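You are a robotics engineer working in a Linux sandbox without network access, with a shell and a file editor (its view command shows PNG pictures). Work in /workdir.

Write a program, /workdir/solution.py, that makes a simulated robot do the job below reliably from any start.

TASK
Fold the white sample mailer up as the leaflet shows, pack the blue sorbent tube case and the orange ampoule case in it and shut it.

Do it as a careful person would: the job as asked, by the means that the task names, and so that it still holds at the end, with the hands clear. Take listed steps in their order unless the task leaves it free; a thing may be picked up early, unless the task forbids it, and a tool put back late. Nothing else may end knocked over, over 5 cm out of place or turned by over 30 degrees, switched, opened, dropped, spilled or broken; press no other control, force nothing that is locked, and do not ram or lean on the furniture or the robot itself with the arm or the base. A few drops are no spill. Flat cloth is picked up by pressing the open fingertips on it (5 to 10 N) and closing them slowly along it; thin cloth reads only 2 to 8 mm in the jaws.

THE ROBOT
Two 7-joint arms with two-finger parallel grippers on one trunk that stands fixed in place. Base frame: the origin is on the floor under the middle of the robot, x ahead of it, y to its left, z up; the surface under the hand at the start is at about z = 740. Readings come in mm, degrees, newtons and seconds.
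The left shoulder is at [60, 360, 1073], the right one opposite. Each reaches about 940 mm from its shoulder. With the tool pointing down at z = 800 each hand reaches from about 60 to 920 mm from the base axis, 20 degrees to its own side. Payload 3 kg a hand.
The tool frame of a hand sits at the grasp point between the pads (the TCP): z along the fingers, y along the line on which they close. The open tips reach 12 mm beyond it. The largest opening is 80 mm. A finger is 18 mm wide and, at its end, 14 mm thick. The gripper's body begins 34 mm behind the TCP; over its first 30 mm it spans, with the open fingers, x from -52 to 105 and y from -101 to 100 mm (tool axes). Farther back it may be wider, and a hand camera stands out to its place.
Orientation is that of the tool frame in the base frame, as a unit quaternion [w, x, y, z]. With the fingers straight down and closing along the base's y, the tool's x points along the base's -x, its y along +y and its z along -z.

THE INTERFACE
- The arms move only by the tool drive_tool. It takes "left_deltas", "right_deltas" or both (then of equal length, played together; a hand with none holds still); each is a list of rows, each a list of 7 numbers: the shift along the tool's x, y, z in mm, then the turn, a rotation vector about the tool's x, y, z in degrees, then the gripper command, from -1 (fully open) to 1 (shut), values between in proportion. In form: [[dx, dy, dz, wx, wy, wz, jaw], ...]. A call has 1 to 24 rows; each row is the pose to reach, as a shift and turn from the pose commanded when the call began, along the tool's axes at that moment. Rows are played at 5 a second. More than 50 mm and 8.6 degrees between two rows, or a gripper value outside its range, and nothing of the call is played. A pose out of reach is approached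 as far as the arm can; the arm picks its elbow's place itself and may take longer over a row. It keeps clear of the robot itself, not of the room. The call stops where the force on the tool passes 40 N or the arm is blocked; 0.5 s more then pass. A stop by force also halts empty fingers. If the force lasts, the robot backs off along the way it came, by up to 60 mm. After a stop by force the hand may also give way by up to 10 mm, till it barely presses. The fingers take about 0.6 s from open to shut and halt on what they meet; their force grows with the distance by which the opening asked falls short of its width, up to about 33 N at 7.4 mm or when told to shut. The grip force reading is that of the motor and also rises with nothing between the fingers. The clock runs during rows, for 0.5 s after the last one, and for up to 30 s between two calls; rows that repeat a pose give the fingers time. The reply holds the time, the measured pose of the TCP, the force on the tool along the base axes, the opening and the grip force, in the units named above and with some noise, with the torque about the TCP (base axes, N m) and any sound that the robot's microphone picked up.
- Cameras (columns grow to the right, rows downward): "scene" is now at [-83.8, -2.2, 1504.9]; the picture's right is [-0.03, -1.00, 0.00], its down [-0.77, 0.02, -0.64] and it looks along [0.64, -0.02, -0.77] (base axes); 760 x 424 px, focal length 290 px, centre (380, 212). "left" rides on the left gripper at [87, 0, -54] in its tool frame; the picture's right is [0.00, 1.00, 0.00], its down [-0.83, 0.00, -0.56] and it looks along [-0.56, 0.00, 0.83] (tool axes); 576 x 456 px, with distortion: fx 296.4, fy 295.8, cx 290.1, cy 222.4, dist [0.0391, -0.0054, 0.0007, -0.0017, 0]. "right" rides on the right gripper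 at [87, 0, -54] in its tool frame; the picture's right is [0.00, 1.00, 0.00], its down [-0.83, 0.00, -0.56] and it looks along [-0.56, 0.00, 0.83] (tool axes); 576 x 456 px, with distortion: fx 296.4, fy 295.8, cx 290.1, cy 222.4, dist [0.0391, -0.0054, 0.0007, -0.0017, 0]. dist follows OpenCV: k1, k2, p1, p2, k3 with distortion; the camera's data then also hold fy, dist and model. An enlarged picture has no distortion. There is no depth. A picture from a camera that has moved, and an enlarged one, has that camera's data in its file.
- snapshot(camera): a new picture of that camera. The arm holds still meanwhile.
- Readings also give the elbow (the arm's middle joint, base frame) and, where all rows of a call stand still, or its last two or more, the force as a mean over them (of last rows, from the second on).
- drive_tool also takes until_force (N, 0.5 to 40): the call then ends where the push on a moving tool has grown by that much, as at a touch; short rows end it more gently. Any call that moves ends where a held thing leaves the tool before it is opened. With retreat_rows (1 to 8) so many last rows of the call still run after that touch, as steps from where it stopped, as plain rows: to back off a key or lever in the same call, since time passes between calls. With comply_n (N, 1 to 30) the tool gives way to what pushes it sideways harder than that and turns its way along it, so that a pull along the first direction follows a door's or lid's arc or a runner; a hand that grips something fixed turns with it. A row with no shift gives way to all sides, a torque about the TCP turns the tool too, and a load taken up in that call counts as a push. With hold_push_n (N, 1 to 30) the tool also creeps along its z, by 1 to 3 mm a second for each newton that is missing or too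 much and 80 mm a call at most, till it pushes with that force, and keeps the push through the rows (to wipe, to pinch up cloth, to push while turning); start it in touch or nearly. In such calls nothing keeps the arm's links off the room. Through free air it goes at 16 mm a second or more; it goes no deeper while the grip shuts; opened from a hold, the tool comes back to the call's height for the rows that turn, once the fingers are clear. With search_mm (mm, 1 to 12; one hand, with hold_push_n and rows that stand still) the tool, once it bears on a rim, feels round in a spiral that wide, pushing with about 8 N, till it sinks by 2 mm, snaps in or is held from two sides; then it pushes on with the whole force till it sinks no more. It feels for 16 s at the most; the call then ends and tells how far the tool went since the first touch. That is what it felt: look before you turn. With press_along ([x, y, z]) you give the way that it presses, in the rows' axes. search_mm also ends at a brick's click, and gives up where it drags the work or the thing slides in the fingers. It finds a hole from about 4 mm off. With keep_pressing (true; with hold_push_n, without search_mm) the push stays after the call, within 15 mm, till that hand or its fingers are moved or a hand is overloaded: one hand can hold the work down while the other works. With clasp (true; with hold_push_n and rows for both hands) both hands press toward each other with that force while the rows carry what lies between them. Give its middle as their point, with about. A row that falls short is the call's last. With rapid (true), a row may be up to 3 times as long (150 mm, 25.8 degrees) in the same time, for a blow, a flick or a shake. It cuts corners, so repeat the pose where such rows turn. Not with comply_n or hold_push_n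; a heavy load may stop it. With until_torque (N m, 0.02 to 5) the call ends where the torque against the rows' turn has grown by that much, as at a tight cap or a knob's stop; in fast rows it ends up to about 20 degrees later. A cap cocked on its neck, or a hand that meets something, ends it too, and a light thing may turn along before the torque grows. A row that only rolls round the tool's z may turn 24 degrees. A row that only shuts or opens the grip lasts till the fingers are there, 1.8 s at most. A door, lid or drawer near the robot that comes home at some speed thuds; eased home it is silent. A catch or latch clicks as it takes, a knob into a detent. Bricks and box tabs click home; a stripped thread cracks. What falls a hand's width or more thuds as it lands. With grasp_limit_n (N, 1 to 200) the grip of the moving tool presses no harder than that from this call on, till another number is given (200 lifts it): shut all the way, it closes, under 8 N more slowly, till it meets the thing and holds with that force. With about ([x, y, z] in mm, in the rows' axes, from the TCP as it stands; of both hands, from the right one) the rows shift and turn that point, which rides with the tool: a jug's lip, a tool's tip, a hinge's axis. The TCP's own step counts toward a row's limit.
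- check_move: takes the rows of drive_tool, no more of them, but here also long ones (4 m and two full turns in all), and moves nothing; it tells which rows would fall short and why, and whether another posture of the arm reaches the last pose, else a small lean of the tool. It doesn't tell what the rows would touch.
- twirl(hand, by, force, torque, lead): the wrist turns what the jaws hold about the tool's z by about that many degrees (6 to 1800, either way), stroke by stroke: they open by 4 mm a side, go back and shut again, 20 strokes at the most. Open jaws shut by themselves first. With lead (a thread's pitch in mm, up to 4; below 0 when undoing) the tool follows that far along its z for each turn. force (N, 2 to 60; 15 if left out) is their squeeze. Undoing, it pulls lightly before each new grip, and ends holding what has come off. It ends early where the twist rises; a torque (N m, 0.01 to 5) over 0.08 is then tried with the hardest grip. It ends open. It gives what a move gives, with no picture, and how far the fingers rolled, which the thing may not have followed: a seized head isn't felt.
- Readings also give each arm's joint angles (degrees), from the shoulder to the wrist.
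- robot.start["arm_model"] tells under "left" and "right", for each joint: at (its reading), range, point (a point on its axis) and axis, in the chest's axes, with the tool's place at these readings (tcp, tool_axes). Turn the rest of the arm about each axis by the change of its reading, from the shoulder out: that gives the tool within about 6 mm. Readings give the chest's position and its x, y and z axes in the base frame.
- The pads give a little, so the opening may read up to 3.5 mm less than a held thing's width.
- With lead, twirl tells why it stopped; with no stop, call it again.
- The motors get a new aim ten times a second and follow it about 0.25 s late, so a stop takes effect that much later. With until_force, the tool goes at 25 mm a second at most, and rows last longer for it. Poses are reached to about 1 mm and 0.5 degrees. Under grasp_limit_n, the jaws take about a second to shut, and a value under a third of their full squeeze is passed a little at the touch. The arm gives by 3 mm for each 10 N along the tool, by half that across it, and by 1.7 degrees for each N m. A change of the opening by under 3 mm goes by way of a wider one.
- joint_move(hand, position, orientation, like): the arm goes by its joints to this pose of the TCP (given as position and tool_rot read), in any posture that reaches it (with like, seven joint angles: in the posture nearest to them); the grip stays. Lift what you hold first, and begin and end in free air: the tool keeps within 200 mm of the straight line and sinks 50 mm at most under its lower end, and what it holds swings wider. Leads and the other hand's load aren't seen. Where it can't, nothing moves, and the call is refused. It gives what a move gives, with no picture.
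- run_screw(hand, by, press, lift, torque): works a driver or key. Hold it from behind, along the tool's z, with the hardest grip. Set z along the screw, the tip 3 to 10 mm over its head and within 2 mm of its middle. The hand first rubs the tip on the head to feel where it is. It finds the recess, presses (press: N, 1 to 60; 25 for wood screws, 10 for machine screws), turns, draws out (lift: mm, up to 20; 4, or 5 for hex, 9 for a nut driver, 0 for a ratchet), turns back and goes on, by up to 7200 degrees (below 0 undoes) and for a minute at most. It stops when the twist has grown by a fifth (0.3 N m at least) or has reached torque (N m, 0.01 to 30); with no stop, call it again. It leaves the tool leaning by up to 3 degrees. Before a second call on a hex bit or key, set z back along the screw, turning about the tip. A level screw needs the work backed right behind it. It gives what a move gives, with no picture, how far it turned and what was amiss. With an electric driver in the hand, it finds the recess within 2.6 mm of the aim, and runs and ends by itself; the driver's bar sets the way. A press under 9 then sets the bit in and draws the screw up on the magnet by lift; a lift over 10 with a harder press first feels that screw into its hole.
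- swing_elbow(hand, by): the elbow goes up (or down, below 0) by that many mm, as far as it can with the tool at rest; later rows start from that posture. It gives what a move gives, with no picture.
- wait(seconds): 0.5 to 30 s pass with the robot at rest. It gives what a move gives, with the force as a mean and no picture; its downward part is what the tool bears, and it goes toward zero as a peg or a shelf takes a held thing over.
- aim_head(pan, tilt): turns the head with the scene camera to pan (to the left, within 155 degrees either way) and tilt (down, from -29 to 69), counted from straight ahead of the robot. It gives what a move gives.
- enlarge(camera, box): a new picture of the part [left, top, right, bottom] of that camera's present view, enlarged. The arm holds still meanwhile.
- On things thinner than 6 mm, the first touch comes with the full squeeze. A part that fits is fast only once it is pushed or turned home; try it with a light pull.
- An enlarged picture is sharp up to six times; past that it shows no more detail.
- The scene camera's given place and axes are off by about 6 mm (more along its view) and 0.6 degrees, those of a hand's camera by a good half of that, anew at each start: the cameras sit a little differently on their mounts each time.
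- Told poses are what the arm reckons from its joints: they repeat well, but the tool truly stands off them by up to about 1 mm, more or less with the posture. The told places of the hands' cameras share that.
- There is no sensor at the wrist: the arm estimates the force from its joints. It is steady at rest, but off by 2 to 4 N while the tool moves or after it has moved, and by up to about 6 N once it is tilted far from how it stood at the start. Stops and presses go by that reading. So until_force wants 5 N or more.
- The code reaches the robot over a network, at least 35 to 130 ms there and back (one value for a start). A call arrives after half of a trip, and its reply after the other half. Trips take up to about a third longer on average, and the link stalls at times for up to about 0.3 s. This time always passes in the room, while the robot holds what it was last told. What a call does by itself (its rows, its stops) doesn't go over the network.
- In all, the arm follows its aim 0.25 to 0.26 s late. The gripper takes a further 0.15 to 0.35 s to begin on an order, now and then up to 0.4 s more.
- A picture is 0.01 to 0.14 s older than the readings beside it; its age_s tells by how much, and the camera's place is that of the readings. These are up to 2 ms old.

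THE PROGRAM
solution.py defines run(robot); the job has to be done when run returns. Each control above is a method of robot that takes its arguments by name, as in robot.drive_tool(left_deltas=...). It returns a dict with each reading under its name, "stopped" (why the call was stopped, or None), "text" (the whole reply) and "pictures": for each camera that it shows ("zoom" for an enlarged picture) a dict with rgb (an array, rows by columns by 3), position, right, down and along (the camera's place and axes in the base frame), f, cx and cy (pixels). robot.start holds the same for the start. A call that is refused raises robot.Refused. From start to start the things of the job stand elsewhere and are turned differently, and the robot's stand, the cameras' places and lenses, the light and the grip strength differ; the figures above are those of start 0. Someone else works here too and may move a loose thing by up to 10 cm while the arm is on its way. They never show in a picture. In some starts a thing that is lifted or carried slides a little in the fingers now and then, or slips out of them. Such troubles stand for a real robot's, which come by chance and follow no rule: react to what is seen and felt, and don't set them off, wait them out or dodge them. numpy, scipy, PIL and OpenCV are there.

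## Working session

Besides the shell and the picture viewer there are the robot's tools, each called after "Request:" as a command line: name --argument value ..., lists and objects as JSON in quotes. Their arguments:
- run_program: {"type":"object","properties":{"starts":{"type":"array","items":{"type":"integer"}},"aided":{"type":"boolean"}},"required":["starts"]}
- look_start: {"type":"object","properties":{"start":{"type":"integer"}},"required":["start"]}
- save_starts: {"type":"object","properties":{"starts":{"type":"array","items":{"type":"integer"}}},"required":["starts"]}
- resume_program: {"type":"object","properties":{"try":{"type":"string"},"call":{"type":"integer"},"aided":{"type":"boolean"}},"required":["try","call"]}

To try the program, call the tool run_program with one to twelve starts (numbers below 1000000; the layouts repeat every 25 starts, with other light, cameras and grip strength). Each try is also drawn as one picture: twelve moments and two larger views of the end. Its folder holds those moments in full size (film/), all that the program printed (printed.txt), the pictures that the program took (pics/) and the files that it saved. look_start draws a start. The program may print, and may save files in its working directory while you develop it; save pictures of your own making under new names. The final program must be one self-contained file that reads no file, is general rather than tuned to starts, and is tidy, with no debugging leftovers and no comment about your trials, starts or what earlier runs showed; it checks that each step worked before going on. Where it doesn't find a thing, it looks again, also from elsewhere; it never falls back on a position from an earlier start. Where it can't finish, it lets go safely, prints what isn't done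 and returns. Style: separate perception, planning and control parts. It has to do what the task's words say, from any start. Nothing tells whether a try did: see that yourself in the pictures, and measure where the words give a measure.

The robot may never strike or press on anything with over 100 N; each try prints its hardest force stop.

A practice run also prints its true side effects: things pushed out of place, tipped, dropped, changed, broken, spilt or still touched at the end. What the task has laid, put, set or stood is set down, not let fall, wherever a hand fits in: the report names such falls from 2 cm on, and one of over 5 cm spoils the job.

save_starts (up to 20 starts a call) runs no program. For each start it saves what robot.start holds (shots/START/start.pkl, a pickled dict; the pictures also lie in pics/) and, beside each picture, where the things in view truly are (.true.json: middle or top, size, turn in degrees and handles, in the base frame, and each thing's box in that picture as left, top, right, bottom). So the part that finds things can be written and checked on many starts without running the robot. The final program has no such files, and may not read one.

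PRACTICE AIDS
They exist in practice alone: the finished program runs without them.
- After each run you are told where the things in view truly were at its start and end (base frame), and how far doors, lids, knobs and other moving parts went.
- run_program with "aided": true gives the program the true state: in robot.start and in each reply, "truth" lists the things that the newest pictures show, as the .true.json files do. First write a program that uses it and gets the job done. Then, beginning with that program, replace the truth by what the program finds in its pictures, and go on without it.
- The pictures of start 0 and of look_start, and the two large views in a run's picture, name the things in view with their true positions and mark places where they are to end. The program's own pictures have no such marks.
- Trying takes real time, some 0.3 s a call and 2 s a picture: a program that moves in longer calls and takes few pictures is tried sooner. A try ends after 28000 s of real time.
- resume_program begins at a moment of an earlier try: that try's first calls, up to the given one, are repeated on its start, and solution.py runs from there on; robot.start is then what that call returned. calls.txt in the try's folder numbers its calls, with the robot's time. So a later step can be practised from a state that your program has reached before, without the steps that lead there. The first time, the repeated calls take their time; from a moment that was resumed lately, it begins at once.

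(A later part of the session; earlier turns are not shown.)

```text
truly, at the start (base frame, mm): white sample mailer middle [619.0, -254.0, 741.0], turned -34.0 degrees; blue sorbent tube case middle [744.0, 225.0, 752.0], turned -34.0 degrees; white sample mailer inside top [621.0, -251.0, 743.0], turned -34.0 degrees; orange ampoule case middle [696.0, 156.0, 752.0], turned -34.0 degrees; white sample mailer front wall middle [573.0, -324.0, 741.0], turned to 0.0 degrees (shut 90.0, open 0.0); white sample mailer left front ear middle [479.0, -260.0, 741.0], turned to -0.0 degrees (shut 90.0, open 0.0); white sample mailer left outer wall middle [517.0, -186.0, 741.0], turned to -0.0 degrees (shut 90.0, open 0.0); white sample mailer right front ear middle [668.0, -386.0, 741.0], turned to -0.0 degrees (shut 90.0, open 0.0); white sample mailer left wall top middle [490.0, -168.0, 741.0], turned to 0.0 degrees (shut 90.0, open 0.0); white sample mailer left inner wall middle [463.0, -150.0, 741.0], turned to 0.0 degrees (shut 90.0, open 0.0); white sample mailer right outer wall middle [721.0, -323.0, 741.0], turned to -0.0 degrees (shut 90.0, open 0.0); white sample mailer back wall middle [666.0, -185.0, 741.0], turned to -0.0 degrees (shut 90.0, open 0.0); white sample mailer left back ear middle [570.0, -123.0, 741.0], turned to 0.0 degrees (shut 90.0, open 0.0); white sample mailer right wall top middle [749.0, -341.0, 741.0], turned to 0.0 degrees (shut 90.0, open 0.0); grey post tray middle [720.0, 191.0, 744.0], turned -34.0 degrees; white sample mailer right back ear middle [759.0, -249.0, 741.0], turned to 0.0 degrees (shut 90.0, open 0.0)
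truly, at the end (base frame, mm): white sample mailer middle [594.0, -188.0, 741.0], turned -94.0 degrees; blue sorbent tube case middle [596.0, -187.0, 751.0], turned -94.0 degrees; orange ampoule case middle [596.0, -186.0, 767.0], turned -95.0 degrees; white sample mailer right wall top middle [588.0, -278.0, 801.0], turned to 86.8 degrees (shut 90.0, open 0.0); white sample mailer right front ear middle [557.0, -276.0, 771.0], turned to 89.4 degrees (shut 90.0, open 0.0); white sample mailer right outer wall middle [588.0, -282.0, 771.0], turned to 89.5 degrees (shut 90.0, open 0.0); white sample mailer right inner wall middle [588.0, -275.0, 772.0], turned to 92.5 degrees (shut 90.0, open 0.0); white sample mailer right lid wing middle [593.0, -268.0, 777.0], turned to 96.4 degrees (shut 90.0, open 0.0); white sample mailer right back ear middle [620.0, -280.0, 771.0], turned to 89.4 degrees (shut 90.0, open 0.0); white sample mailer front wall middle [539.0, -185.0, 771.0], turned to 87.5 degrees (shut 90.0, open 0.0); white sample mailer lid middle [598.0, -189.0, 798.0], turned to 94.8 degrees (shut 90.0, open 0.0); white sample mailer tuck flap middle [545.0, -185.0, 770.0], turned to 84.3 degrees (shut 90.0, open 0.0); grey post tray middle [720.0, 191.0, 744.0], turned -34.0 degrees
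truly, parts that move: white sample mailer front wall turns from 90 (shut) to 0 (open) degrees: 0 at the start, 0 to 140.2 on the way, 87.5 at the end; white sample mailer left front ear turns from 90 (shut) to 0 (open) degrees: -0 at the start, -7.9 to 151.1 on the way, 89.4 at the end; white sample mailer left outer wall turns from 90 (shut) to 0 (open) degrees: -0 at the start, -0 to 90.5 on the way, 89.5 at the end; white sample mailer right front ear turns from 90 (shut) to 0 (open) degrees: -0 at the start, -7.9 to 148 on the way, 89.4 at the end; white sample mailer left wall top turns from 90 (shut) to 0 (open) degrees: 0 at the start, 0 to 99.1 on the way, 86.9 at the end; white sample mailer left inner wall turns from 90 (shut) to 0 (open) degrees: 0 at the start, 0 to 108.5 on the way, 92.4 at the end; white sample mailer right outer wall turns from 90 (shut) to 0 (open) degrees: -0 at the start, -0.2 to 90.4 on the way, 89.5 at the end; white sample mailer back wall turns from 90 (shut) to 0 (open) degrees: -0 at the start, -0 to 149.2 on the way, 86.8 at the end
back wall: the right arm was stopped (stopped in row 2 (left hand): the force on the tool passed its limit at 40 N (the readings)
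The mailer is folded, packed and shut.

start 219: the program ran to its end; ended at 863 s after 409 calls; force stops 0; side effects: none; picture: runs/065_start219/film.png
truly, at the start (base frame, mm): white sample mailer middle [693.0, -111.0, 741.0], turned 126.0 degrees; blue sorbent tube case middle [621.0, 149.0, 752.0], turned 166.0 degrees; white sample mailer inside top [690.0, -113.0, 743.0], turned 126.0 degrees; orange ampoule case middle [642.0, 230.0, 752.0], turned 166.0 degrees; white sample mailer left lid wing middle [619.0, -292.0, 741.0], turned to 0.0 degrees (shut 90.0, open 0.0); white sample mailer lid middle [559.0, -207.0, 741.0], turned to -0.0 degrees (shut 90.0, open 0.0); white sample mailer tuck flap middle [495.0, -253.0, 741.0], turned to -0.0 degrees (shut 90.0, open 0.0); white sample mailer back wall middle [625.0, -160.0, 741.0], turned to -0.0 degrees (shut 90.0, open 0.0); white sample mailer left back ear middle [693.0, -251.0, 741.0], turned to 0.0 degrees (shut 90.0, open 0.0); white sample mailer right lid wing middle [498.0, -123.0, 741.0], turned to 0.0 degrees (shut 90.0, open 0.0); grey post tray middle [632.0, 190.0, 744.0], turned 166.0 degrees; white sample mailer left outer wall middle [765.0, -211.0, 741.0], turned to -0.0 degrees (shut 90.0, open 0.0); white sample mailer right back ear middle [561.0, -66.0, 741.0], turned to 0.0 degrees (shut 90.0, open 0.0); white sample mailer left wall top middle [784.0, -238.0, 741.0], turned to 0.0 degrees (shut 90.0, open 0.0); white sample mailer left inner wall middle [803.0, -264.0, 741.0], turned to 0.0 degrees (shut 90.0, open 0.0); white sample mailer right inner wall middle [584.0, 42.0, 741.0], turned to 0.0 degrees (shut 90.0, open 0.0)
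truly, at the end (base frame, mm): white sample mailer middle [605.0, -182.0, 741.0], turned -90.0 degrees; blue sorbent tube case middle [611.0, -179.0, 751.0], turned 89.0 degrees; orange ampoule case middle [610.0, -180.0, 767.0], turned 90.0 degrees; white sample mailer right wall top middle [605.0, -272.0, 801.0], turned to 87.8 degrees (shut 90.0, open 0.0); white sample mailer right front ear middle [574.0, -272.0, 771.0], turned to 89.4 degrees (shut 90.0, open 0.0); white sample mailer right outer wall middle [605.0, -275.0, 771.0], turned to 89.5 degrees (shut 90.0, open 0.0); white sample mailer right inner wall middle [605.0, -268.0, 772.0], turned to 91.5 degrees (shut 90.0, open 0.0); grey post tray middle [632.0, 190.0, 744.0], turned 166.0 degrees; white sample mailer right lid wing middle [609.0, -261.0, 777.0], turned to 97.2 degrees (shut 90.0, open 0.0); white sample mailer right back ear middle [636.0, -272.0, 770.0], turned to 89.4 degrees (shut 90.0, open 0.0); white sample mailer front wall middle [550.0, -181.0, 771.0], turned to 87.8 degrees (shut 90.0, open 0.0); white sample mailer tuck flap middle [556.0, -181.0, 771.0], turned to 85.1 degrees (shut 90.0, open 0.0); white sample mailer lid middle [609.0, -182.0, 799.0], turned to 94.0 degrees (shut 90.0, open 0.0)
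truly, parts that move: white sample mailer left lid wing turns from 90 (shut) to 0 (open) degrees: 0 at the start, -0.4 to 172 on the way, 97.3 at the end; white sample mailer lid turns from 90 (shut) to 0 (open) degrees: -0 at the start, -105.1 to 94 on the way, 94 at the end; white sample mailer tuck flap turns from 90 (shut) to 0 (open) degrees: -0 at the start, -0 to 108.7 on the way, 85.1 at the end; white sample mailer back wall turns from 90 (shut) to 0 (open) degrees: -0 at the start, -0 to 149.2 on the way, 86.9 at the end; white sample mailer left back ear turns from 90 (shut) to 0 (open) degrees: 0 at the start, -32.7 to 144 on the way, 89.4 at the end; white sample mailer right lid wing turns from 90 (shut) to 0 (open) degrees: 0 at the start, -0.3 to 172 on the way, 97.2 at the end; white sample mailer left outer wall turns from 90 (shut) to 0 (open) degrees: -0 at the start, -0 to 90.4 on the way, 89.5 at the end; white sample mailer right back ear turns from 90 (shut) to 0 (open) degrees: 0 at the start, -32.7 to 144.2 on the way, 89.4 at the end
The mailer is folded, packed and shut.

start 220: the program ran to its end; ended at 978 s after 466 calls; force stops 1, the hardest at 40 N; side effects: none; picture: runs/065_start220/film.png
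truly, at the start (base frame, mm): white sample mailer middle [624.0, -288.0, 741.0], turned -122.0 degrees; blue sorbent tube case middle [645.0, 141.0, 752.0], turned 48.0 degrees; white sample mailer inside top [627.0, -290.0, 743.0], turned -122.0 degrees; orange ampoule case middle [707.0, 84.0, 752.0], turned 48.0 degrees; white sample mailer right front ear middle [494.0, -341.0, 741.0], turned to -0.0 degrees (shut 90.0, open 0.0); white sample mailer right wall top middle [541.0, -420.0, 741.0], turned to 0.0 degrees (shut 90.0, open 0.0); white sample mailer right outer wall middle [559.0, -392.0, 741.0], turned to -0.0 degrees (shut 90.0, open 0.0); white sample mailer right inner wall middle [524.0, -447.0, 741.0], turned to 0.0 degrees (shut 90.0, open 0.0); white sample mailer front wall middle [553.0, -244.0, 741.0], turned to 0.0 degrees (shut 90.0, open 0.0); white sample mailer right back ear middle [634.0, -427.0, 741.0], turned to 0.0 degrees (shut 90.0, open 0.0); grey post tray middle [676.0, 112.0, 744.0], turned 48.0 degrees; white sample mailer back wall middle [695.0, -332.0, 741.0], turned to -0.0 degrees (shut 90.0, open 0.0); white sample mailer left front ear middle [614.0, -148.0, 741.0], turned to -0.0 degrees (shut 90.0, open 0.0); white sample mailer right lid wing middle [710.0, -463.0, 741.0], turned to 0.0 degrees (shut 90.0, open 0.0); white sample mailer left outer wall middle [689.0, -183.0, 741.0], turned to -0.0 degrees (shut 90.0, open 0.0); white sample mailer lid middle [764.0, -375.0, 741.0], turned to -0.0 degrees (shut 90.0, open 0.0)
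truly, at the end (base frame, mm): white sample mailer middle [579.0, -143.0, 741.0], turned -91.0 degrees; blue sorbent tube case middle [584.0, -141.0, 751.0], turned 89.0 degrees; white sample mailer inside top [583.0, -143.0, 743.0], turned -91.0 degrees; orange ampoule case middle [582.0, -142.0, 767.0], turned 89.0 degrees; white sample mailer right wall top middle [577.0, -233.0, 801.0], turned to 89.1 degrees (shut 90.0, open 0.0); white sample mailer right front ear middle [546.0, -232.0, 771.0], turned to 89.4 degrees (shut 90.0, open 0.0); white sample mailer right outer wall middle [577.0, -236.0, 771.0], turned to 89.5 degrees (shut 90.0, open 0.0); white sample mailer right inner wall middle [577.0, -229.0, 772.0], turned to 90.2 degrees (shut 90.0, open 0.0); white sample mailer right lid wing middle [583.0, -222.0, 777.0], turned to 97.2 degrees (shut 90.0, open 0.0); white sample mailer lid middle [584.0, -143.0, 799.0], turned to 95.5 degrees (shut 90.0, open 0.0); white sample mailer front wall middle [523.0, -142.0, 771.0], turned to 87.6 degrees (shut 90.0, open 0.0); grey post tray middle [676.0, 112.0, 744.0], turned 48.0 degrees; white sample mailer tuck flap middle [530.0, -142.0, 771.0], turned to 83.4 degrees (shut 90.0, open 0.0)
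truly, parts that move: white sample mailer right front ear turns from 90 (shut) to 0 (open) degrees: -0 at the start, -9.7 to 148.7 on the way, 89.4 at the end; white sample mailer right wall top turns from 90 (shut) to 0 (open) degrees: 0 at the start, -0.6 to 92.8 on the way, 89.1 at the end; white sample mailer right outer wall turns from 90 (shut) to 0 (open) degrees: -0 at the start, -0.2 to 90.4 on the way, 89.5 at the end; white sample mailer right inner wall turns from 90 (shut) to 0 (open) degrees: 0 at the start, 0 to 108.5 on the way, 90.2 at the end; white sample mailer front wall turns from 90 (shut) to 0 (open) degrees: 0 at the start, 0 to 141.1 on the way, 87.6 at the end; white sample mailer right back ear turns from 90 (shut) to 0 (open) degrees: 0 at the start, -32.5 to 141.8 on the way, 89.4 at the end; white sample mailer back wall turns from 90 (shut) to 0 (open) degrees: -0 at the start, -0 to 149.2 on the way, 86.1 at the end; white sample mailer left front ear turns from 90 (shut) to 0 (open) degrees: -0 at the start, -9.7 to 149.8 on the way, 89.4 at the end
back wall: the right arm was stopped (stopped in row 2 (left hand): the force on the tool passed its limit at 40 N (the readings)
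The mailer is folded, packed and shut.

start 221: the program ran to its end; ended at 883 s after 412 calls; force stops 0; side effects: none; picture: runs/065_start221/film.png
truly, at the start (base frame, mm): white sample mailer middle [697.0, -269.0, 741.0], turned 148.0 degrees; blue sorbent tube case middle [807.0, 69.0, 752.0], turned -114.0 degrees; white sample mailer inside top [694.0, -272.0, 743.0], turned 148.0 degrees; orange ampoule case middle [730.0, 102.0, 752.0], turned -114.0 degrees; white sample mailer right back ear middle [557.0, -277.0, 741.0], turned to 0.0 degrees (shut 90.0, open 0.0); white sample mailer right lid wing middle [520.0, -353.0, 741.0], turned to 0.0 degrees (shut 90.0, open 0.0); white sample mailer back wall middle [652.0, -339.0, 741.0], turned to -0.0 degrees (shut 90.0, open 0.0); white sample mailer right outer wall middle [593.0, -203.0, 741.0], turned to -0.0 degrees (shut 90.0, open 0.0); white sample mailer right wall top middle [565.0, -185.0, 741.0], turned to 0.0 degrees (shut 90.0, open 0.0); white sample mailer lid middle [608.0, -408.0, 741.0], turned to -0.0 degrees (shut 90.0, open 0.0); white sample mailer right inner wall middle [538.0, -168.0, 741.0], turned to 0.0 degrees (shut 90.0, open 0.0); white sample mailer tuck flap middle [566.0, -474.0, 741.0], turned to -0.0 degrees (shut 90.0, open 0.0); white sample mailer right front ear middle [645.0, -138.0, 741.0], turned to -0.0 degrees (shut 90.0, open 0.0); white sample mailer front wall middle [741.0, -198.0, 741.0], turned to 0.0 degrees (shut 90.0, open 0.0); white sample mailer left lid wing middle [695.0, -464.0, 741.0], turned to 0.0 degrees (shut 90.0, open 0.0); white sample mailer left back ear middle [749.0, -399.0, 741.0], turned to 0.0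 degrees (shut 90.0, open 0.0)
truly, at the end (base frame, mm): white sample mailer middle [603.0, -207.0, 741.0], turned -91.0 degrees; blue sorbent tube case middle [608.0, -209.0, 751.0], turned -91.0 degrees; orange ampoule case middle [607.0, -209.0, 767.0], turned -92.0 degrees; white sample mailer right wall top middle [601.0, -298.0, 801.0], turned to 88.6 degrees (shut 90.0, open 0.0); white sample mailer right front ear middle [570.0, -297.0, 771.0], turned to 89.4 degrees (shut 90.0, open 0.0); white sample mailer right outer wall middle [601.0, -301.0, 771.0], turned to 89.5 degrees (shut 90.0, open 0.0); white sample mailer right inner wall middle [601.0, -294.0, 772.0], turned to 90.7 degrees (shut 90.0, open 0.0); white sample mailer right lid wing middle [607.0, -287.0, 777.0], turned to 97.4 degrees (shut 90.0, open 0.0); white sample mailer front wall middle [548.0, -206.0, 771.0], turned to 87.7 degrees (shut 90.0, open 0.0); white sample mailer tuck flap middle [554.0, -206.0, 770.0], turned to 83.3 degrees (shut 90.0, open 0.0); white sample mailer lid middle [608.0, -207.0, 798.0], turned to 95.7 degrees (shut 90.0, open 0.0); white sample mailer back wall middle [659.0, -209.0, 771.0], turned to 86.5 degrees (shut 90.0, open 0.0)
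truly, parts that move: white sample mailer right back ear turns from 90 (shut) to 0 (open) degrees: 0 at the start, -32.1 to 145.3 on the way, 89.4 at the end; white sample mailer right lid wing turns from 90 (shut) to 0 (open) degrees: 0 at the start, -0.4 to 172 on the way, 97.4 at the end; white sample mailer back wall turns from 90 (shut) to 0 (open) degrees: -0 at the start, -0 to 149.1 on the way, 86.5 at the end; white sample mailer right outer wall turns from 90 (shut) to 0 (open) degrees: -0 at the start, -0.2 to 90.4 on the way, 89.5 at the end; white sample mailer right wall top turns from 90 (shut) to 0 (open) degrees: 0 at the start, -0.5 to 97.3 on the way, 88.6 at the end; white sample mailer lid turns from 90 (shut) to 0 (open) degrees: -0 at the start, -104.7 to 95.7 on the way, 95.7 at the end; white sample mailer right inner wall turns from 90 (shut) to 0 (open) degrees: 0 at the start, 0 to 104.7 on the way, 90.7 at the end; white sample mailer tuck flap turns from 90 (shut) to 0 (open) degrees: -0 at the start, -0 to 108.5 on the way, 83.3 at the end
The mailer is folded, packed and shut.
```

```bash
cd /workdir && ls runs/065_start203 && cat runs/065_start203/printed.txt && grep -n -i -E "click|sound|thud" runs/065_start203/calls.txt | head -30; for s in 207 208 213 214 215 216 217 218 219 220 221; do echo $s; grep -c -i click runs/065_start$s/calls.txt; done; head -5 runs/065_start203/calls.txt | cut -c1-400
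```

```text
calls.txt
film
film.png
pics
printed.txt
solution.py
right side wall: the tabs did not click home
The mailer is folded, packed and shut.
207
0
208
0
213
0
214
0
215
0
216
0
217
0
218
0
219
0
220
0
221
0
1 2.2 s drive_tool
2 4.8 s drive_tool
3 6.0 s aim_head
4 6.1 s snapshot
5 6.2 s enlarge
```

View /workdir/runs/065_start203/film.png

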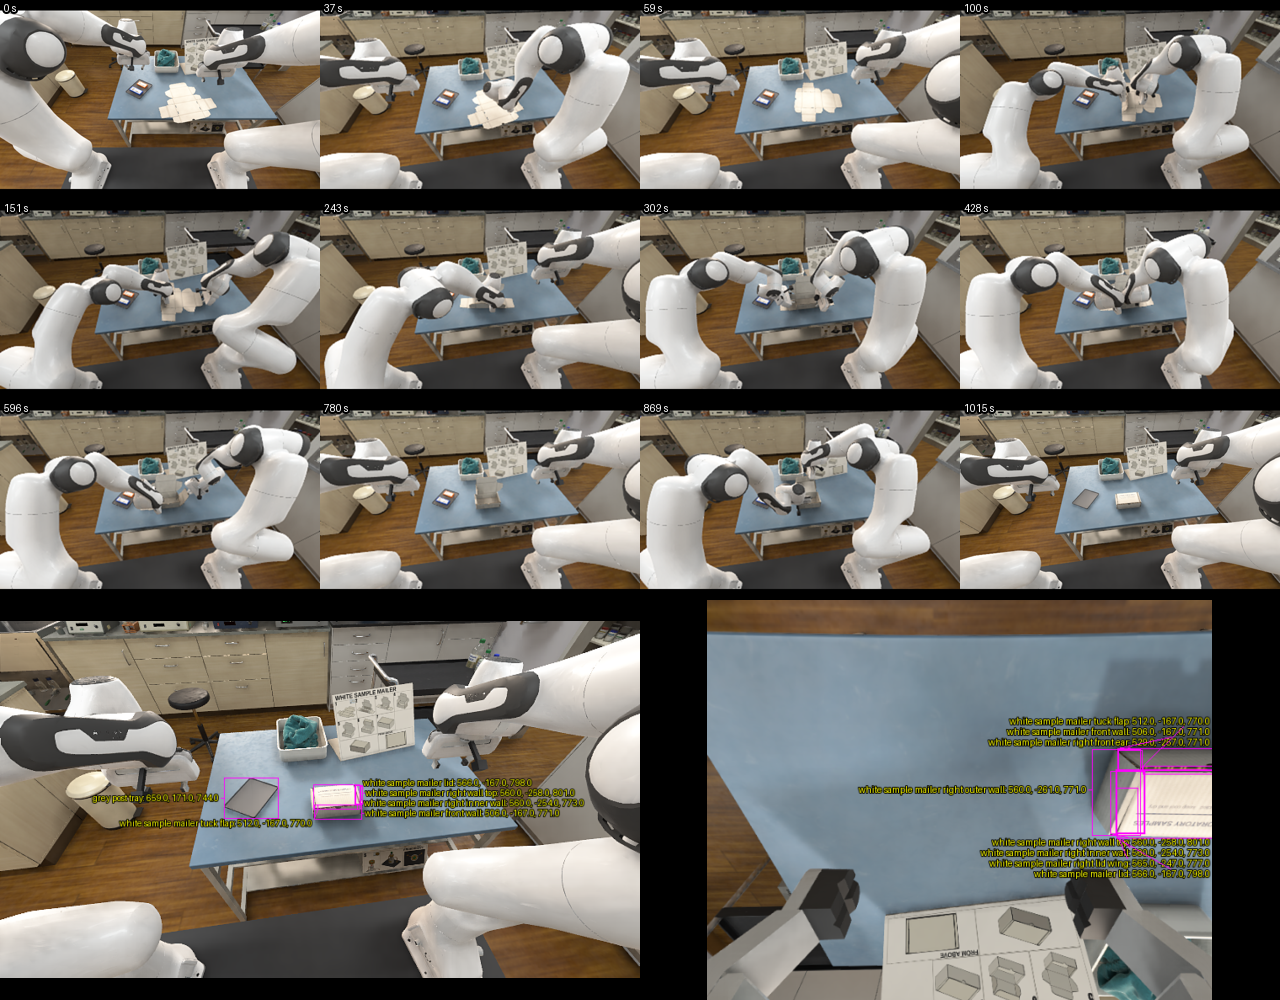

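```bash
cd /workdir && cat src/f_steps.py
```

```text
# ---------------------------------------------------------------- the job

class Step:
    """A piece of the work: its moves, the creases it leaves bent, and the place that suits the arms best.

    most_slant bounds the mailer's yaw, counted from the left arm's line of reach: beyond it that wrist turns over."""

    def __init__(self, name, act, result, station, grips, shift_cost=SHIFT_COST, case=None, most_slant=180.0):
        self.name, self.act, self.result, self.grips, self.shift_cost = name, act, result, grips, shift_cost
        self.station, self.case, self.most_slant = vec(*station), case, most_slant
        self.before = self.midway = self.after = None


def list_steps():
    sideways, facing, nearer = (620, -160, -197), (600, -200, -90), (590, -130, -90)
    slots = [SlotGrip(hand, side, way) for hand in HANDS[::-1] for side in (-1, 1) for way in (-1, 1)]
    front, flank = [FrontGrip(hand, -30.0, 0.0) for hand in HANDS], [FlankGrip()]
    steps = [Step('front wall', raise_front, {'front': 83}, sideways, slots),
             Step('back wall', raise_back, {'back': 81}, sideways, front, 5.0)]
    for hand in HANDS:
        ears = {f'{hand} front ear': 88, f'{hand} back ear': 88}
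        steps += [Step(f'{hand} ears', held(fold_ears, hand), ears, facing, front)]
    for hand in HANDS[::-1]:
        walls = {'front': FRONT, 'back': 85, **{f'{hand} {part}': 90 for part in ('outer', 'top', 'inner')}}
        steps += [Step(f'{hand} side wall', held(fold_side, hand), walls, facing, front, most_slant=-32.0)]
    steps += [Step('left wing', held(fold_wing, 'left'), {'left wing': 99}, facing, flank),
              Step('right wing', flank_held(fold_wing), {'right wing': 99}, facing, flank),
              Step('tuck flap', flank_held(fold_tuck), {'lid': -64, 'tuck': 65}, facing, flank),
              *[Step(f'{colour} case', stow, {}, nearer, flank, case=colour) for colour in CASES],
              Step('lid', shut_lid, {'back': 87, 'lid': 94, 'tuck': 85}, nearer, flank, 10.0)]
    shape = Shape()
    for step in steps:
        moving = [name for name, angle in step.result.items() if abs(angle - shape.angles.get(name, 0)) > 10]
        step.before, step.midway, step.after = shape, Shape(shape.angles, moving), shape.bent(step.result)
        shape = step.after
    return steps
```

```bash
cd /workdir && grep -n -E "click" solution.py; awk '/^def fold_side/,/^def fold_wing/' solution.py; sed -n '/^class Job/,$p' solution.py
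```

```text
611:        self.robot, self.reply, self.clicks = robot, robot.start, 0
625:        self.clicks += sum(line.count('click') for line in reply['text'].splitlines() if 'heard' in line)
689:    def expect_click(self):
690:        if not self.clicks:
691:            raise Trouble('the tabs did not click home')
1072:        if hands.clicks:
1076:    hands.expect_click()
1241:        self.at, self.poses, self.clicks = dict(REST), {hand: [] for hand in HANDS}, 0
1256:    def expect_click(self):
1564:            self.done, self.failures, self.hands.clicks = self.done + 1, 0, 0
def fold_side(hands, hand, box):
    true_back_wall(hands, hand, box)
    raise_side(hands, hand, box)
    roll_side_in(hands, hand, box)


# ---------------------------------------------------------------- control: the lid

LID = 104.7


def fold_wing(hands, hand, box):
class Job:
    """Goes through the steps: places the mailer for each, does it, checks it and tries again if need be."""

    def __init__(self, hands, eyes):
        self.hands, self.eyes = hands, eyes
        self.steps, self.bench = list_steps(), Bench()
        self.planner = Planner(self.steps, self.bench)
        self.done, self.failures, self.shape, self.box, self.cases = 0, 0, None, None, None

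    @property
    def step(self):
        return self.steps[self.done]

    def glance(self):
        self.eyes.glance(self.shape, self.box)

    def locate(self):
        """Finds the mailer; if a fold has been left half done, by the rest of its outline."""
        try:
            self.shape, self.box = self.step.before, self.eyes.mailer(self.step.before, self.box)
        except Trouble:
            self.shape, self.box = self.step.midway, self.eyes.mailer(self.step.midway, self.box)

    def survey(self):
        """Finds the mailer, the cases that are still to be packed and the free room on the table."""
        self.locate()
        view = self.eyes.overview()
        if self.cases is None or self.step.case:
            loose = [step.case for step in self.steps[self.done:] if step.case]
            if self.step.case and self.eyes.packed(self.step.case, self.box):
                loose.remove(self.step.case)
            self.cases = {colour: self.eyes.case(colour, view) for colour in loose}
        if self.step.case or not self.failures:
            self.bench.update(view, self.step.before, self.box, self.cases.values())
        self.planner.costs = None

    def place_mailer(self):
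        for _ in range(6):
            self.survey()
            goal, worse = self.planner.station(self.done, self.box)
            if worse <= self.step.shift_cost:
                return
            grip, end = self.planner.first_leg(self.step, self.box, goal)
            try:
                shift_mailer(self.hands, self.box, self.glance, grip, end)
            except OutOfReach:
                self.step.grips = [each for each in self.step.grips if each is not grip] or [grip]
                raise
            self.box = end
            self.hands.rest()
        self.survey()

    def fold(self):
        step = self.step
        step.act(self.hands, self.box, self.glance)
        self.hands.rest()
        self.box = self.eyes.mailer(step.after, self.box)
        view = self.eyes.close_up(self.box, step.before, step.after)
        if view.change(step.before, step.after, self.box, self.bench.free_spots()) < 0.6:
            raise Trouble('the fold is not seen')
        if step.act is shut_lid and not self.eyes.shut(step.after, self.box):
            raise Trouble('the lid is not seen shut with its flap inside')

    def arrange_cases(self):
        for _ in range(4):
            slide = plan_slide(self.cases, self.bench)
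            if not slide:
                return
            slide_case(self.hands, *slide)
            self.hands.rest()
            self.survey()

    def hover(self, colour):
        """Goes over a case, and after it if it has moved; returns its place as both cameras see it."""
        case = self.cases[colour]
        for _ in range(3):
            self.hands.travel('left', plan_grasp(case, CASES[colour][1])[0].shifted(Z * 70).opened(80), 880)
            seen = self.eyes.case_below(colour) or case
            if np.linalg.norm(seen.o - case.o) < 18 and abs(wrap(2 * (seen.yaw - case.yaw))) < 8:
                self.cases[colour] = Frame(*(case.o + seen.o)[:2] / 2, seen.yaw, TRAY)
                return self.cases[colour]
            case = seen
        raise Trouble('the case does not keep its place')

    def pack(self, colour):
        self.arrange_cases()
        width = CASES[colour][1]
        pose, roll = plan_grasp(self.hover(colour), width)
        try:
            pick_up(self.hands, pose, width)
            stow(self.hands, self.box, self.glance, colour, roll)
        except Trouble:
            if self.hands.at['left'].gap == 0 and self.hands.holds('left', width - 6, width + 4):
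                self.hands.travel('left', pose.shifted(Z * 20).opened(0), 835, carrying=True)
                set_down(self.hands, pose, width)
            raise
        self.hands.rest()
        if not self.eyes.packed(colour, self.box):
            raise Trouble('the case is not seen in the box')

    def attempt(self):
        """One go at the present step."""
        try:
            self.place_mailer()
            if not self.step.case:
                self.fold()
            elif self.step.case in self.cases:
                self.pack(self.step.case)
        except (Trouble, self.hands.robot.Refused) as trouble:
            print(f'{self.step.name}: {trouble}')
            self.failures += 1
            self.hands.withdraw()
        else:
            self.done, self.failures, self.hands.clicks = self.done + 1, 0, 0

    def run(self):
        self.hands.rest()
        self.box = self.eyes.find_blank()
        while self.done < len(self.steps):
            if self.failures == 5:
                raise Trouble(f'the {self.step.name} failed five times')
            self.attempt()


def run(robot):
    hands = Hands(robot)
    job = Job(hands, Eyes(robot, hands))
    try:
        job.run()
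        print('The mailer is folded, packed and shut.')
    except (Trouble, robot.Refused) as trouble:
        with suppress(Trouble, robot.Refused):
            hands.withdraw()
        print(f'Stopped: {trouble}. Not done: ' + ', '.join(step.name for step in job.steps[job.done:]))
```

```bash
cd /workdir && python3 - <<'E'
from PIL import Image, ImageDraw
import glob,os
ss=[203,207,208,213,214,215,216,217,218,219,220,221]
print(sorted(os.listdir('runs/065_start203/film')))
p=sorted(glob.glob('runs/065_start203/pics/*.png')); print(len(p), p[-8:])
W,H=400,300
out=Image.new('RGB',(W*4,H*3))
for i,s in enumerate(ss):
    p=sorted(glob.glob(f'runs/065_start{s}/pics/*zoom*.png'))
    im=Image.open(p[-1]).convert('RGB'); im.thumbnail((W,H))
    ImageDraw.Draw(im).text((4,4),str(s),fill=(255,255,0))
    out.paste(im,((i%4)*W,(i//4)*H))
out.save('v.png')
E
```

```text
['00_0s.png', '01_37s.png', '02_59s.png', '03_100s.png', '04_151s.png', '05_243s.png', '06_302s.png', '07_428s.png', '08_596s.png', '09_780s.png', '10_869s.png', '11_1015s.png']
98 ['runs/065_start203/pics/501_zoom.png', 'runs/065_start203/pics/502_zoom.png', 'runs/065_start203/pics/503_zoom.png', 'runs/065_start203/pics/505_zoom.png', 'runs/065_start203/pics/508_zoom.png', 'runs/065_start203/pics/527_zoom.png', 'runs/065_start203/pics/528_zoom.png', 'runs/065_start203/pics/529_zoom.png']
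```

View /workdir/v.png

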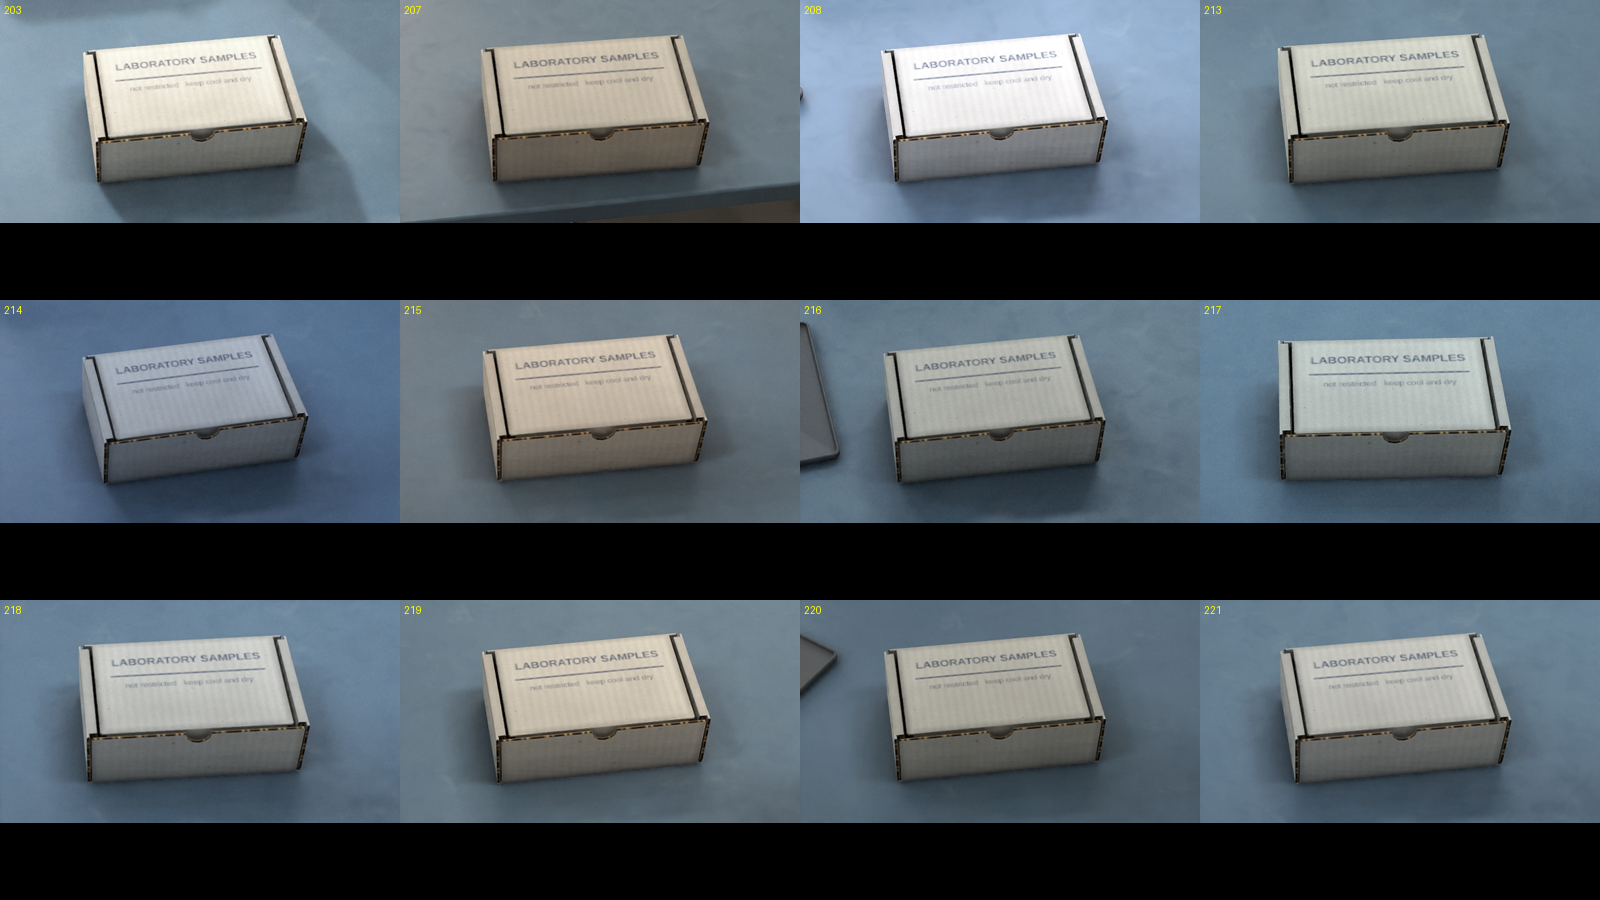

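```bash
cd /workdir && sed -n 600,790p solution.py
```

```text
    for (p0, a0), (p1, a1) in zip(knots, knots[1:]):
        count = int(max(1, np.ceil(np.linalg.norm(p1 - p0) / 45.0), np.ceil(np.linalg.norm(a1 - a0) / 7.5)))
        across += [Pose(p0 + (p1 - p0) * k / count, attitude(*(a0 + (a1 - a0) * k / count)), goal.gap)
                   for k in range(1, count + 1)]
    return [high, *across, goal]


class Hands:
    """Drives the arms through lists of poses and keeps track of what was commanded."""

    def __init__(self, robot):
        self.robot, self.reply, self.clicks = robot, robot.start, 0
        self.at = {hand: self.measured(hand) for hand in HANDS}

    def measured(self, hand):
        w, x, y, z = self.reply[hand + '_tool_rot']
        return Pose(self.reply[hand + '_position'], Rotation.from_quat([x, y, z, w]).as_matrix(),
                    min(80.0, self.reply[hand + '_finger_gap']))

    def lag(self, hand):
        """How far something holds the hand back from where it was sent."""
        return self.at[hand].p - self.measured(hand).p

    def _note(self, reply):
        self.reply = reply
        self.clicks += sum(line.count('click') for line in reply['text'].splitlines() if 'heard' in line)

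    def _trust_reading(self, hand):
        self.at[hand] = self.measured(hand).opened(self.at[hand].gap)

    def _play(self, hand, rows, **options):
        """One call of drive_tool; returns why it ended early, if it did."""
        start = self.at[hand]
        deltas = [[float(value) for value in (*(start.R.T @ (row.p - start.p)),
                                              *Rotation.from_matrix(start.R.T @ row.R).as_rotvec(degrees=True),
                                              np.clip(1.0 - row.gap / 40.0, -1.0, 1.0))] for row in rows]
        self._note(self.robot.drive_tool(**{hand + '_deltas': deltas}, **options))
        self.at[hand] = rows[-1]
        why = self.reply['stopped'] or ''.join(re.findall('out of reach.*', self.reply['text']))
        for each in HANDS:
            if why and (each == hand or 'passed its limit' in why):
                self._trust_reading(each)
        return why

    def _rows(self, hand, poses, step, swing):
        return [row for start, end in zip([self.at[hand], *poses], poses) for row in between(start, end, step, swing)]

    def move(self, hand, *poses, step=45.0, swing=8.0, carrying=False, **options):
        """Goes on after a row that falls a little short, and after card that was not carried leaves the fingers."""
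        rows = self._rows(hand, poses, step, swing)
        while rows:
            part, rows = rows[:24], rows[24:]
            why = self._play(hand, part, **options)
            if why:
                short = re.search(r'short by ([\d.]+) mm and ([\d.]+) degrees', why)
                slight = short and float(short[1]) < 10 and float(short[2]) < 6
                if not (slight or ('held thing left' in why and not carrying)):
                    raise (OutOfReach if short else Trouble)(f'the {hand} arm was stopped ({why[:90]})')
                rows = self._rows(hand, part[int(re.search(r'row (\d+)', why)[1]):] + rows, 49.0, 8.5)

    def lower(self, hand, pose, slack=0.0):
        """A descent that should touch nothing, unless within `slack` of its end."""
        try:
            self.move(hand, pose, step=15, until_force=14)
        except Trouble:
            if np.linalg.norm(self.at[hand].p - pose.p) > slack:
                raise

    def press(self, hand, pose):
        self.move(hand, pose, step=2)

    def push(self, hand, *poses):
        """A move against the card, in which a stop only means that it has pressed hard enough."""
        with suppress(Trouble):
            self.move(hand, *poses)

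    def lift(self, hand, height):
        self.move(hand, self.at[hand].shifted(Z * height), step=min(15, height / 3))

    def grip(self, hand, gap):
        self.move(hand, *[self.at[hand].opened(gap)] * 4)

    def holds(self, hand, least, most):
        return least < self.measured(hand).gap < most

    def expect(self, hand, least, most, what):
        if not self.holds(hand, least, most):
            raise Trouble(f'{what} is not in the fingers')

    def expect_click(self):
        if not self.clicks:
            raise Trouble('the tabs did not click home')

    def wait(self, seconds):
        self._note(self.robot.wait(seconds=seconds))

    def travel(self, hand, goal, height, carrying=False):
        """Ends in free air, where a lag shows that the command has been lost track of."""
        self.move(hand, *route(hand, self.at[hand], goal, height), carrying=carrying)
        if np.linalg.norm(self.lag(hand)) > 2.0:
            self.wait(0.5)
        if np.linalg.norm(self.lag(hand)) > 2.0:
            self._trust_reading(hand)
            self.move(hand, goal, carrying=carrying)

    def _highest_first(self):
        return sorted(HANDS, key=lambda hand: -self.at[hand].p[2])

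    def _go_home(self, hand):
        if np.linalg.norm(self.at[hand].p - REST[hand].p) > 5:
            self.travel(hand, REST[hand], 1010)

    def _unwind(self, hand):
        """Brings the arm, by its joints, to its usual posture at rest."""
        with suppress(self.robot.Refused):
            self._note(self.robot.joint_move(hand=hand, position=REST[hand].p.tolist(), orientation=[0, 0, 1, 0],
                                             like=ELBOW_UP))
            self.at[hand] = REST[hand].opened(self.at[hand].gap)
        self.travel(hand, REST[hand], 1010)

    def rest(self):
        for hand in self._highest_first():
            try:
                self._go_home(hand)
                _, _, elbow, _, forearm, _, _ = np.abs(self.reply[hand + '_joint angles'])
                if elbow < 12 and forearm < 90:
                    continue
            except OutOfReach:
                if self.at[hand].p[2] < 860:
                    raise
            self._unwind(hand)

    def withdraw(self):
        """Lets go and takes both hands away, each on the first way that is free."""
        for hand in self._highest_first():
            if self.at[hand].p[2] < 1000:
                with suppress(Trouble):
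                    self.grip(hand, max(30.0, self.at[hand].gap or self.measured(hand).gap + 8))
                    self.move(hand, self.at[hand].backed(30), step=8)
        for _ in range(3):
            for hand in self._highest_first():
                with suppress(Trouble):
                    self._go_home(hand)
        self.rest()


# ---------------------------------------------------------------- control: holding and shifting the mailer

FRONT, BACK = 88.0, 87.0


class SlotGrip:
    """Two fingertips spread in the floor's slots, to slide the flat blank."""

    def __init__(self, hand, side, way):
        self.hand, self.side, self.way = hand, side, way

    def pose(self, box, height=0.0, gap=54.0):
        return box.pose((self.side * 86.75 + self.way * 0.3, 0, height), attitude(90 - 90 * self.way, -40), gap,
                        (-TIP, 0, 12))

    def take(self, hands, box, look):
        hands.travel(self.hand, self.pose(box, 60, 43), 900)
        look()
        hands.lower(self.hand, self.pose(box, 12, 43))
        hands.press(self.hand, self.pose(box, -2, 43))
        hands.grip(self.hand, 54)

    def shift(self, hands, frames):
        hands.move(self.hand, *[self.pose(frame) for frame in frames])

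    def release(self, hands):
        hands.grip(self.hand, 43)
        hands.lift(self.hand, 12)


class WallGrip:
    """Fingers shut on a standing wall."""

    def take(self, hands, box, look):
        hands.travel(self.hand, self.pose(box, 60).opened(38), 990)
        look()
        hands.lower(self.hand, self.pose(box).opened(38))
        hands.grip(self.hand, 0)
        hands.expect(self.hand, *self.thickness, 'the wall')

    def hold(self, hands, box, look):
        self.take(hands, box, look)
        hands.move(self.hand, self.pose(box, -2))
        look()
```

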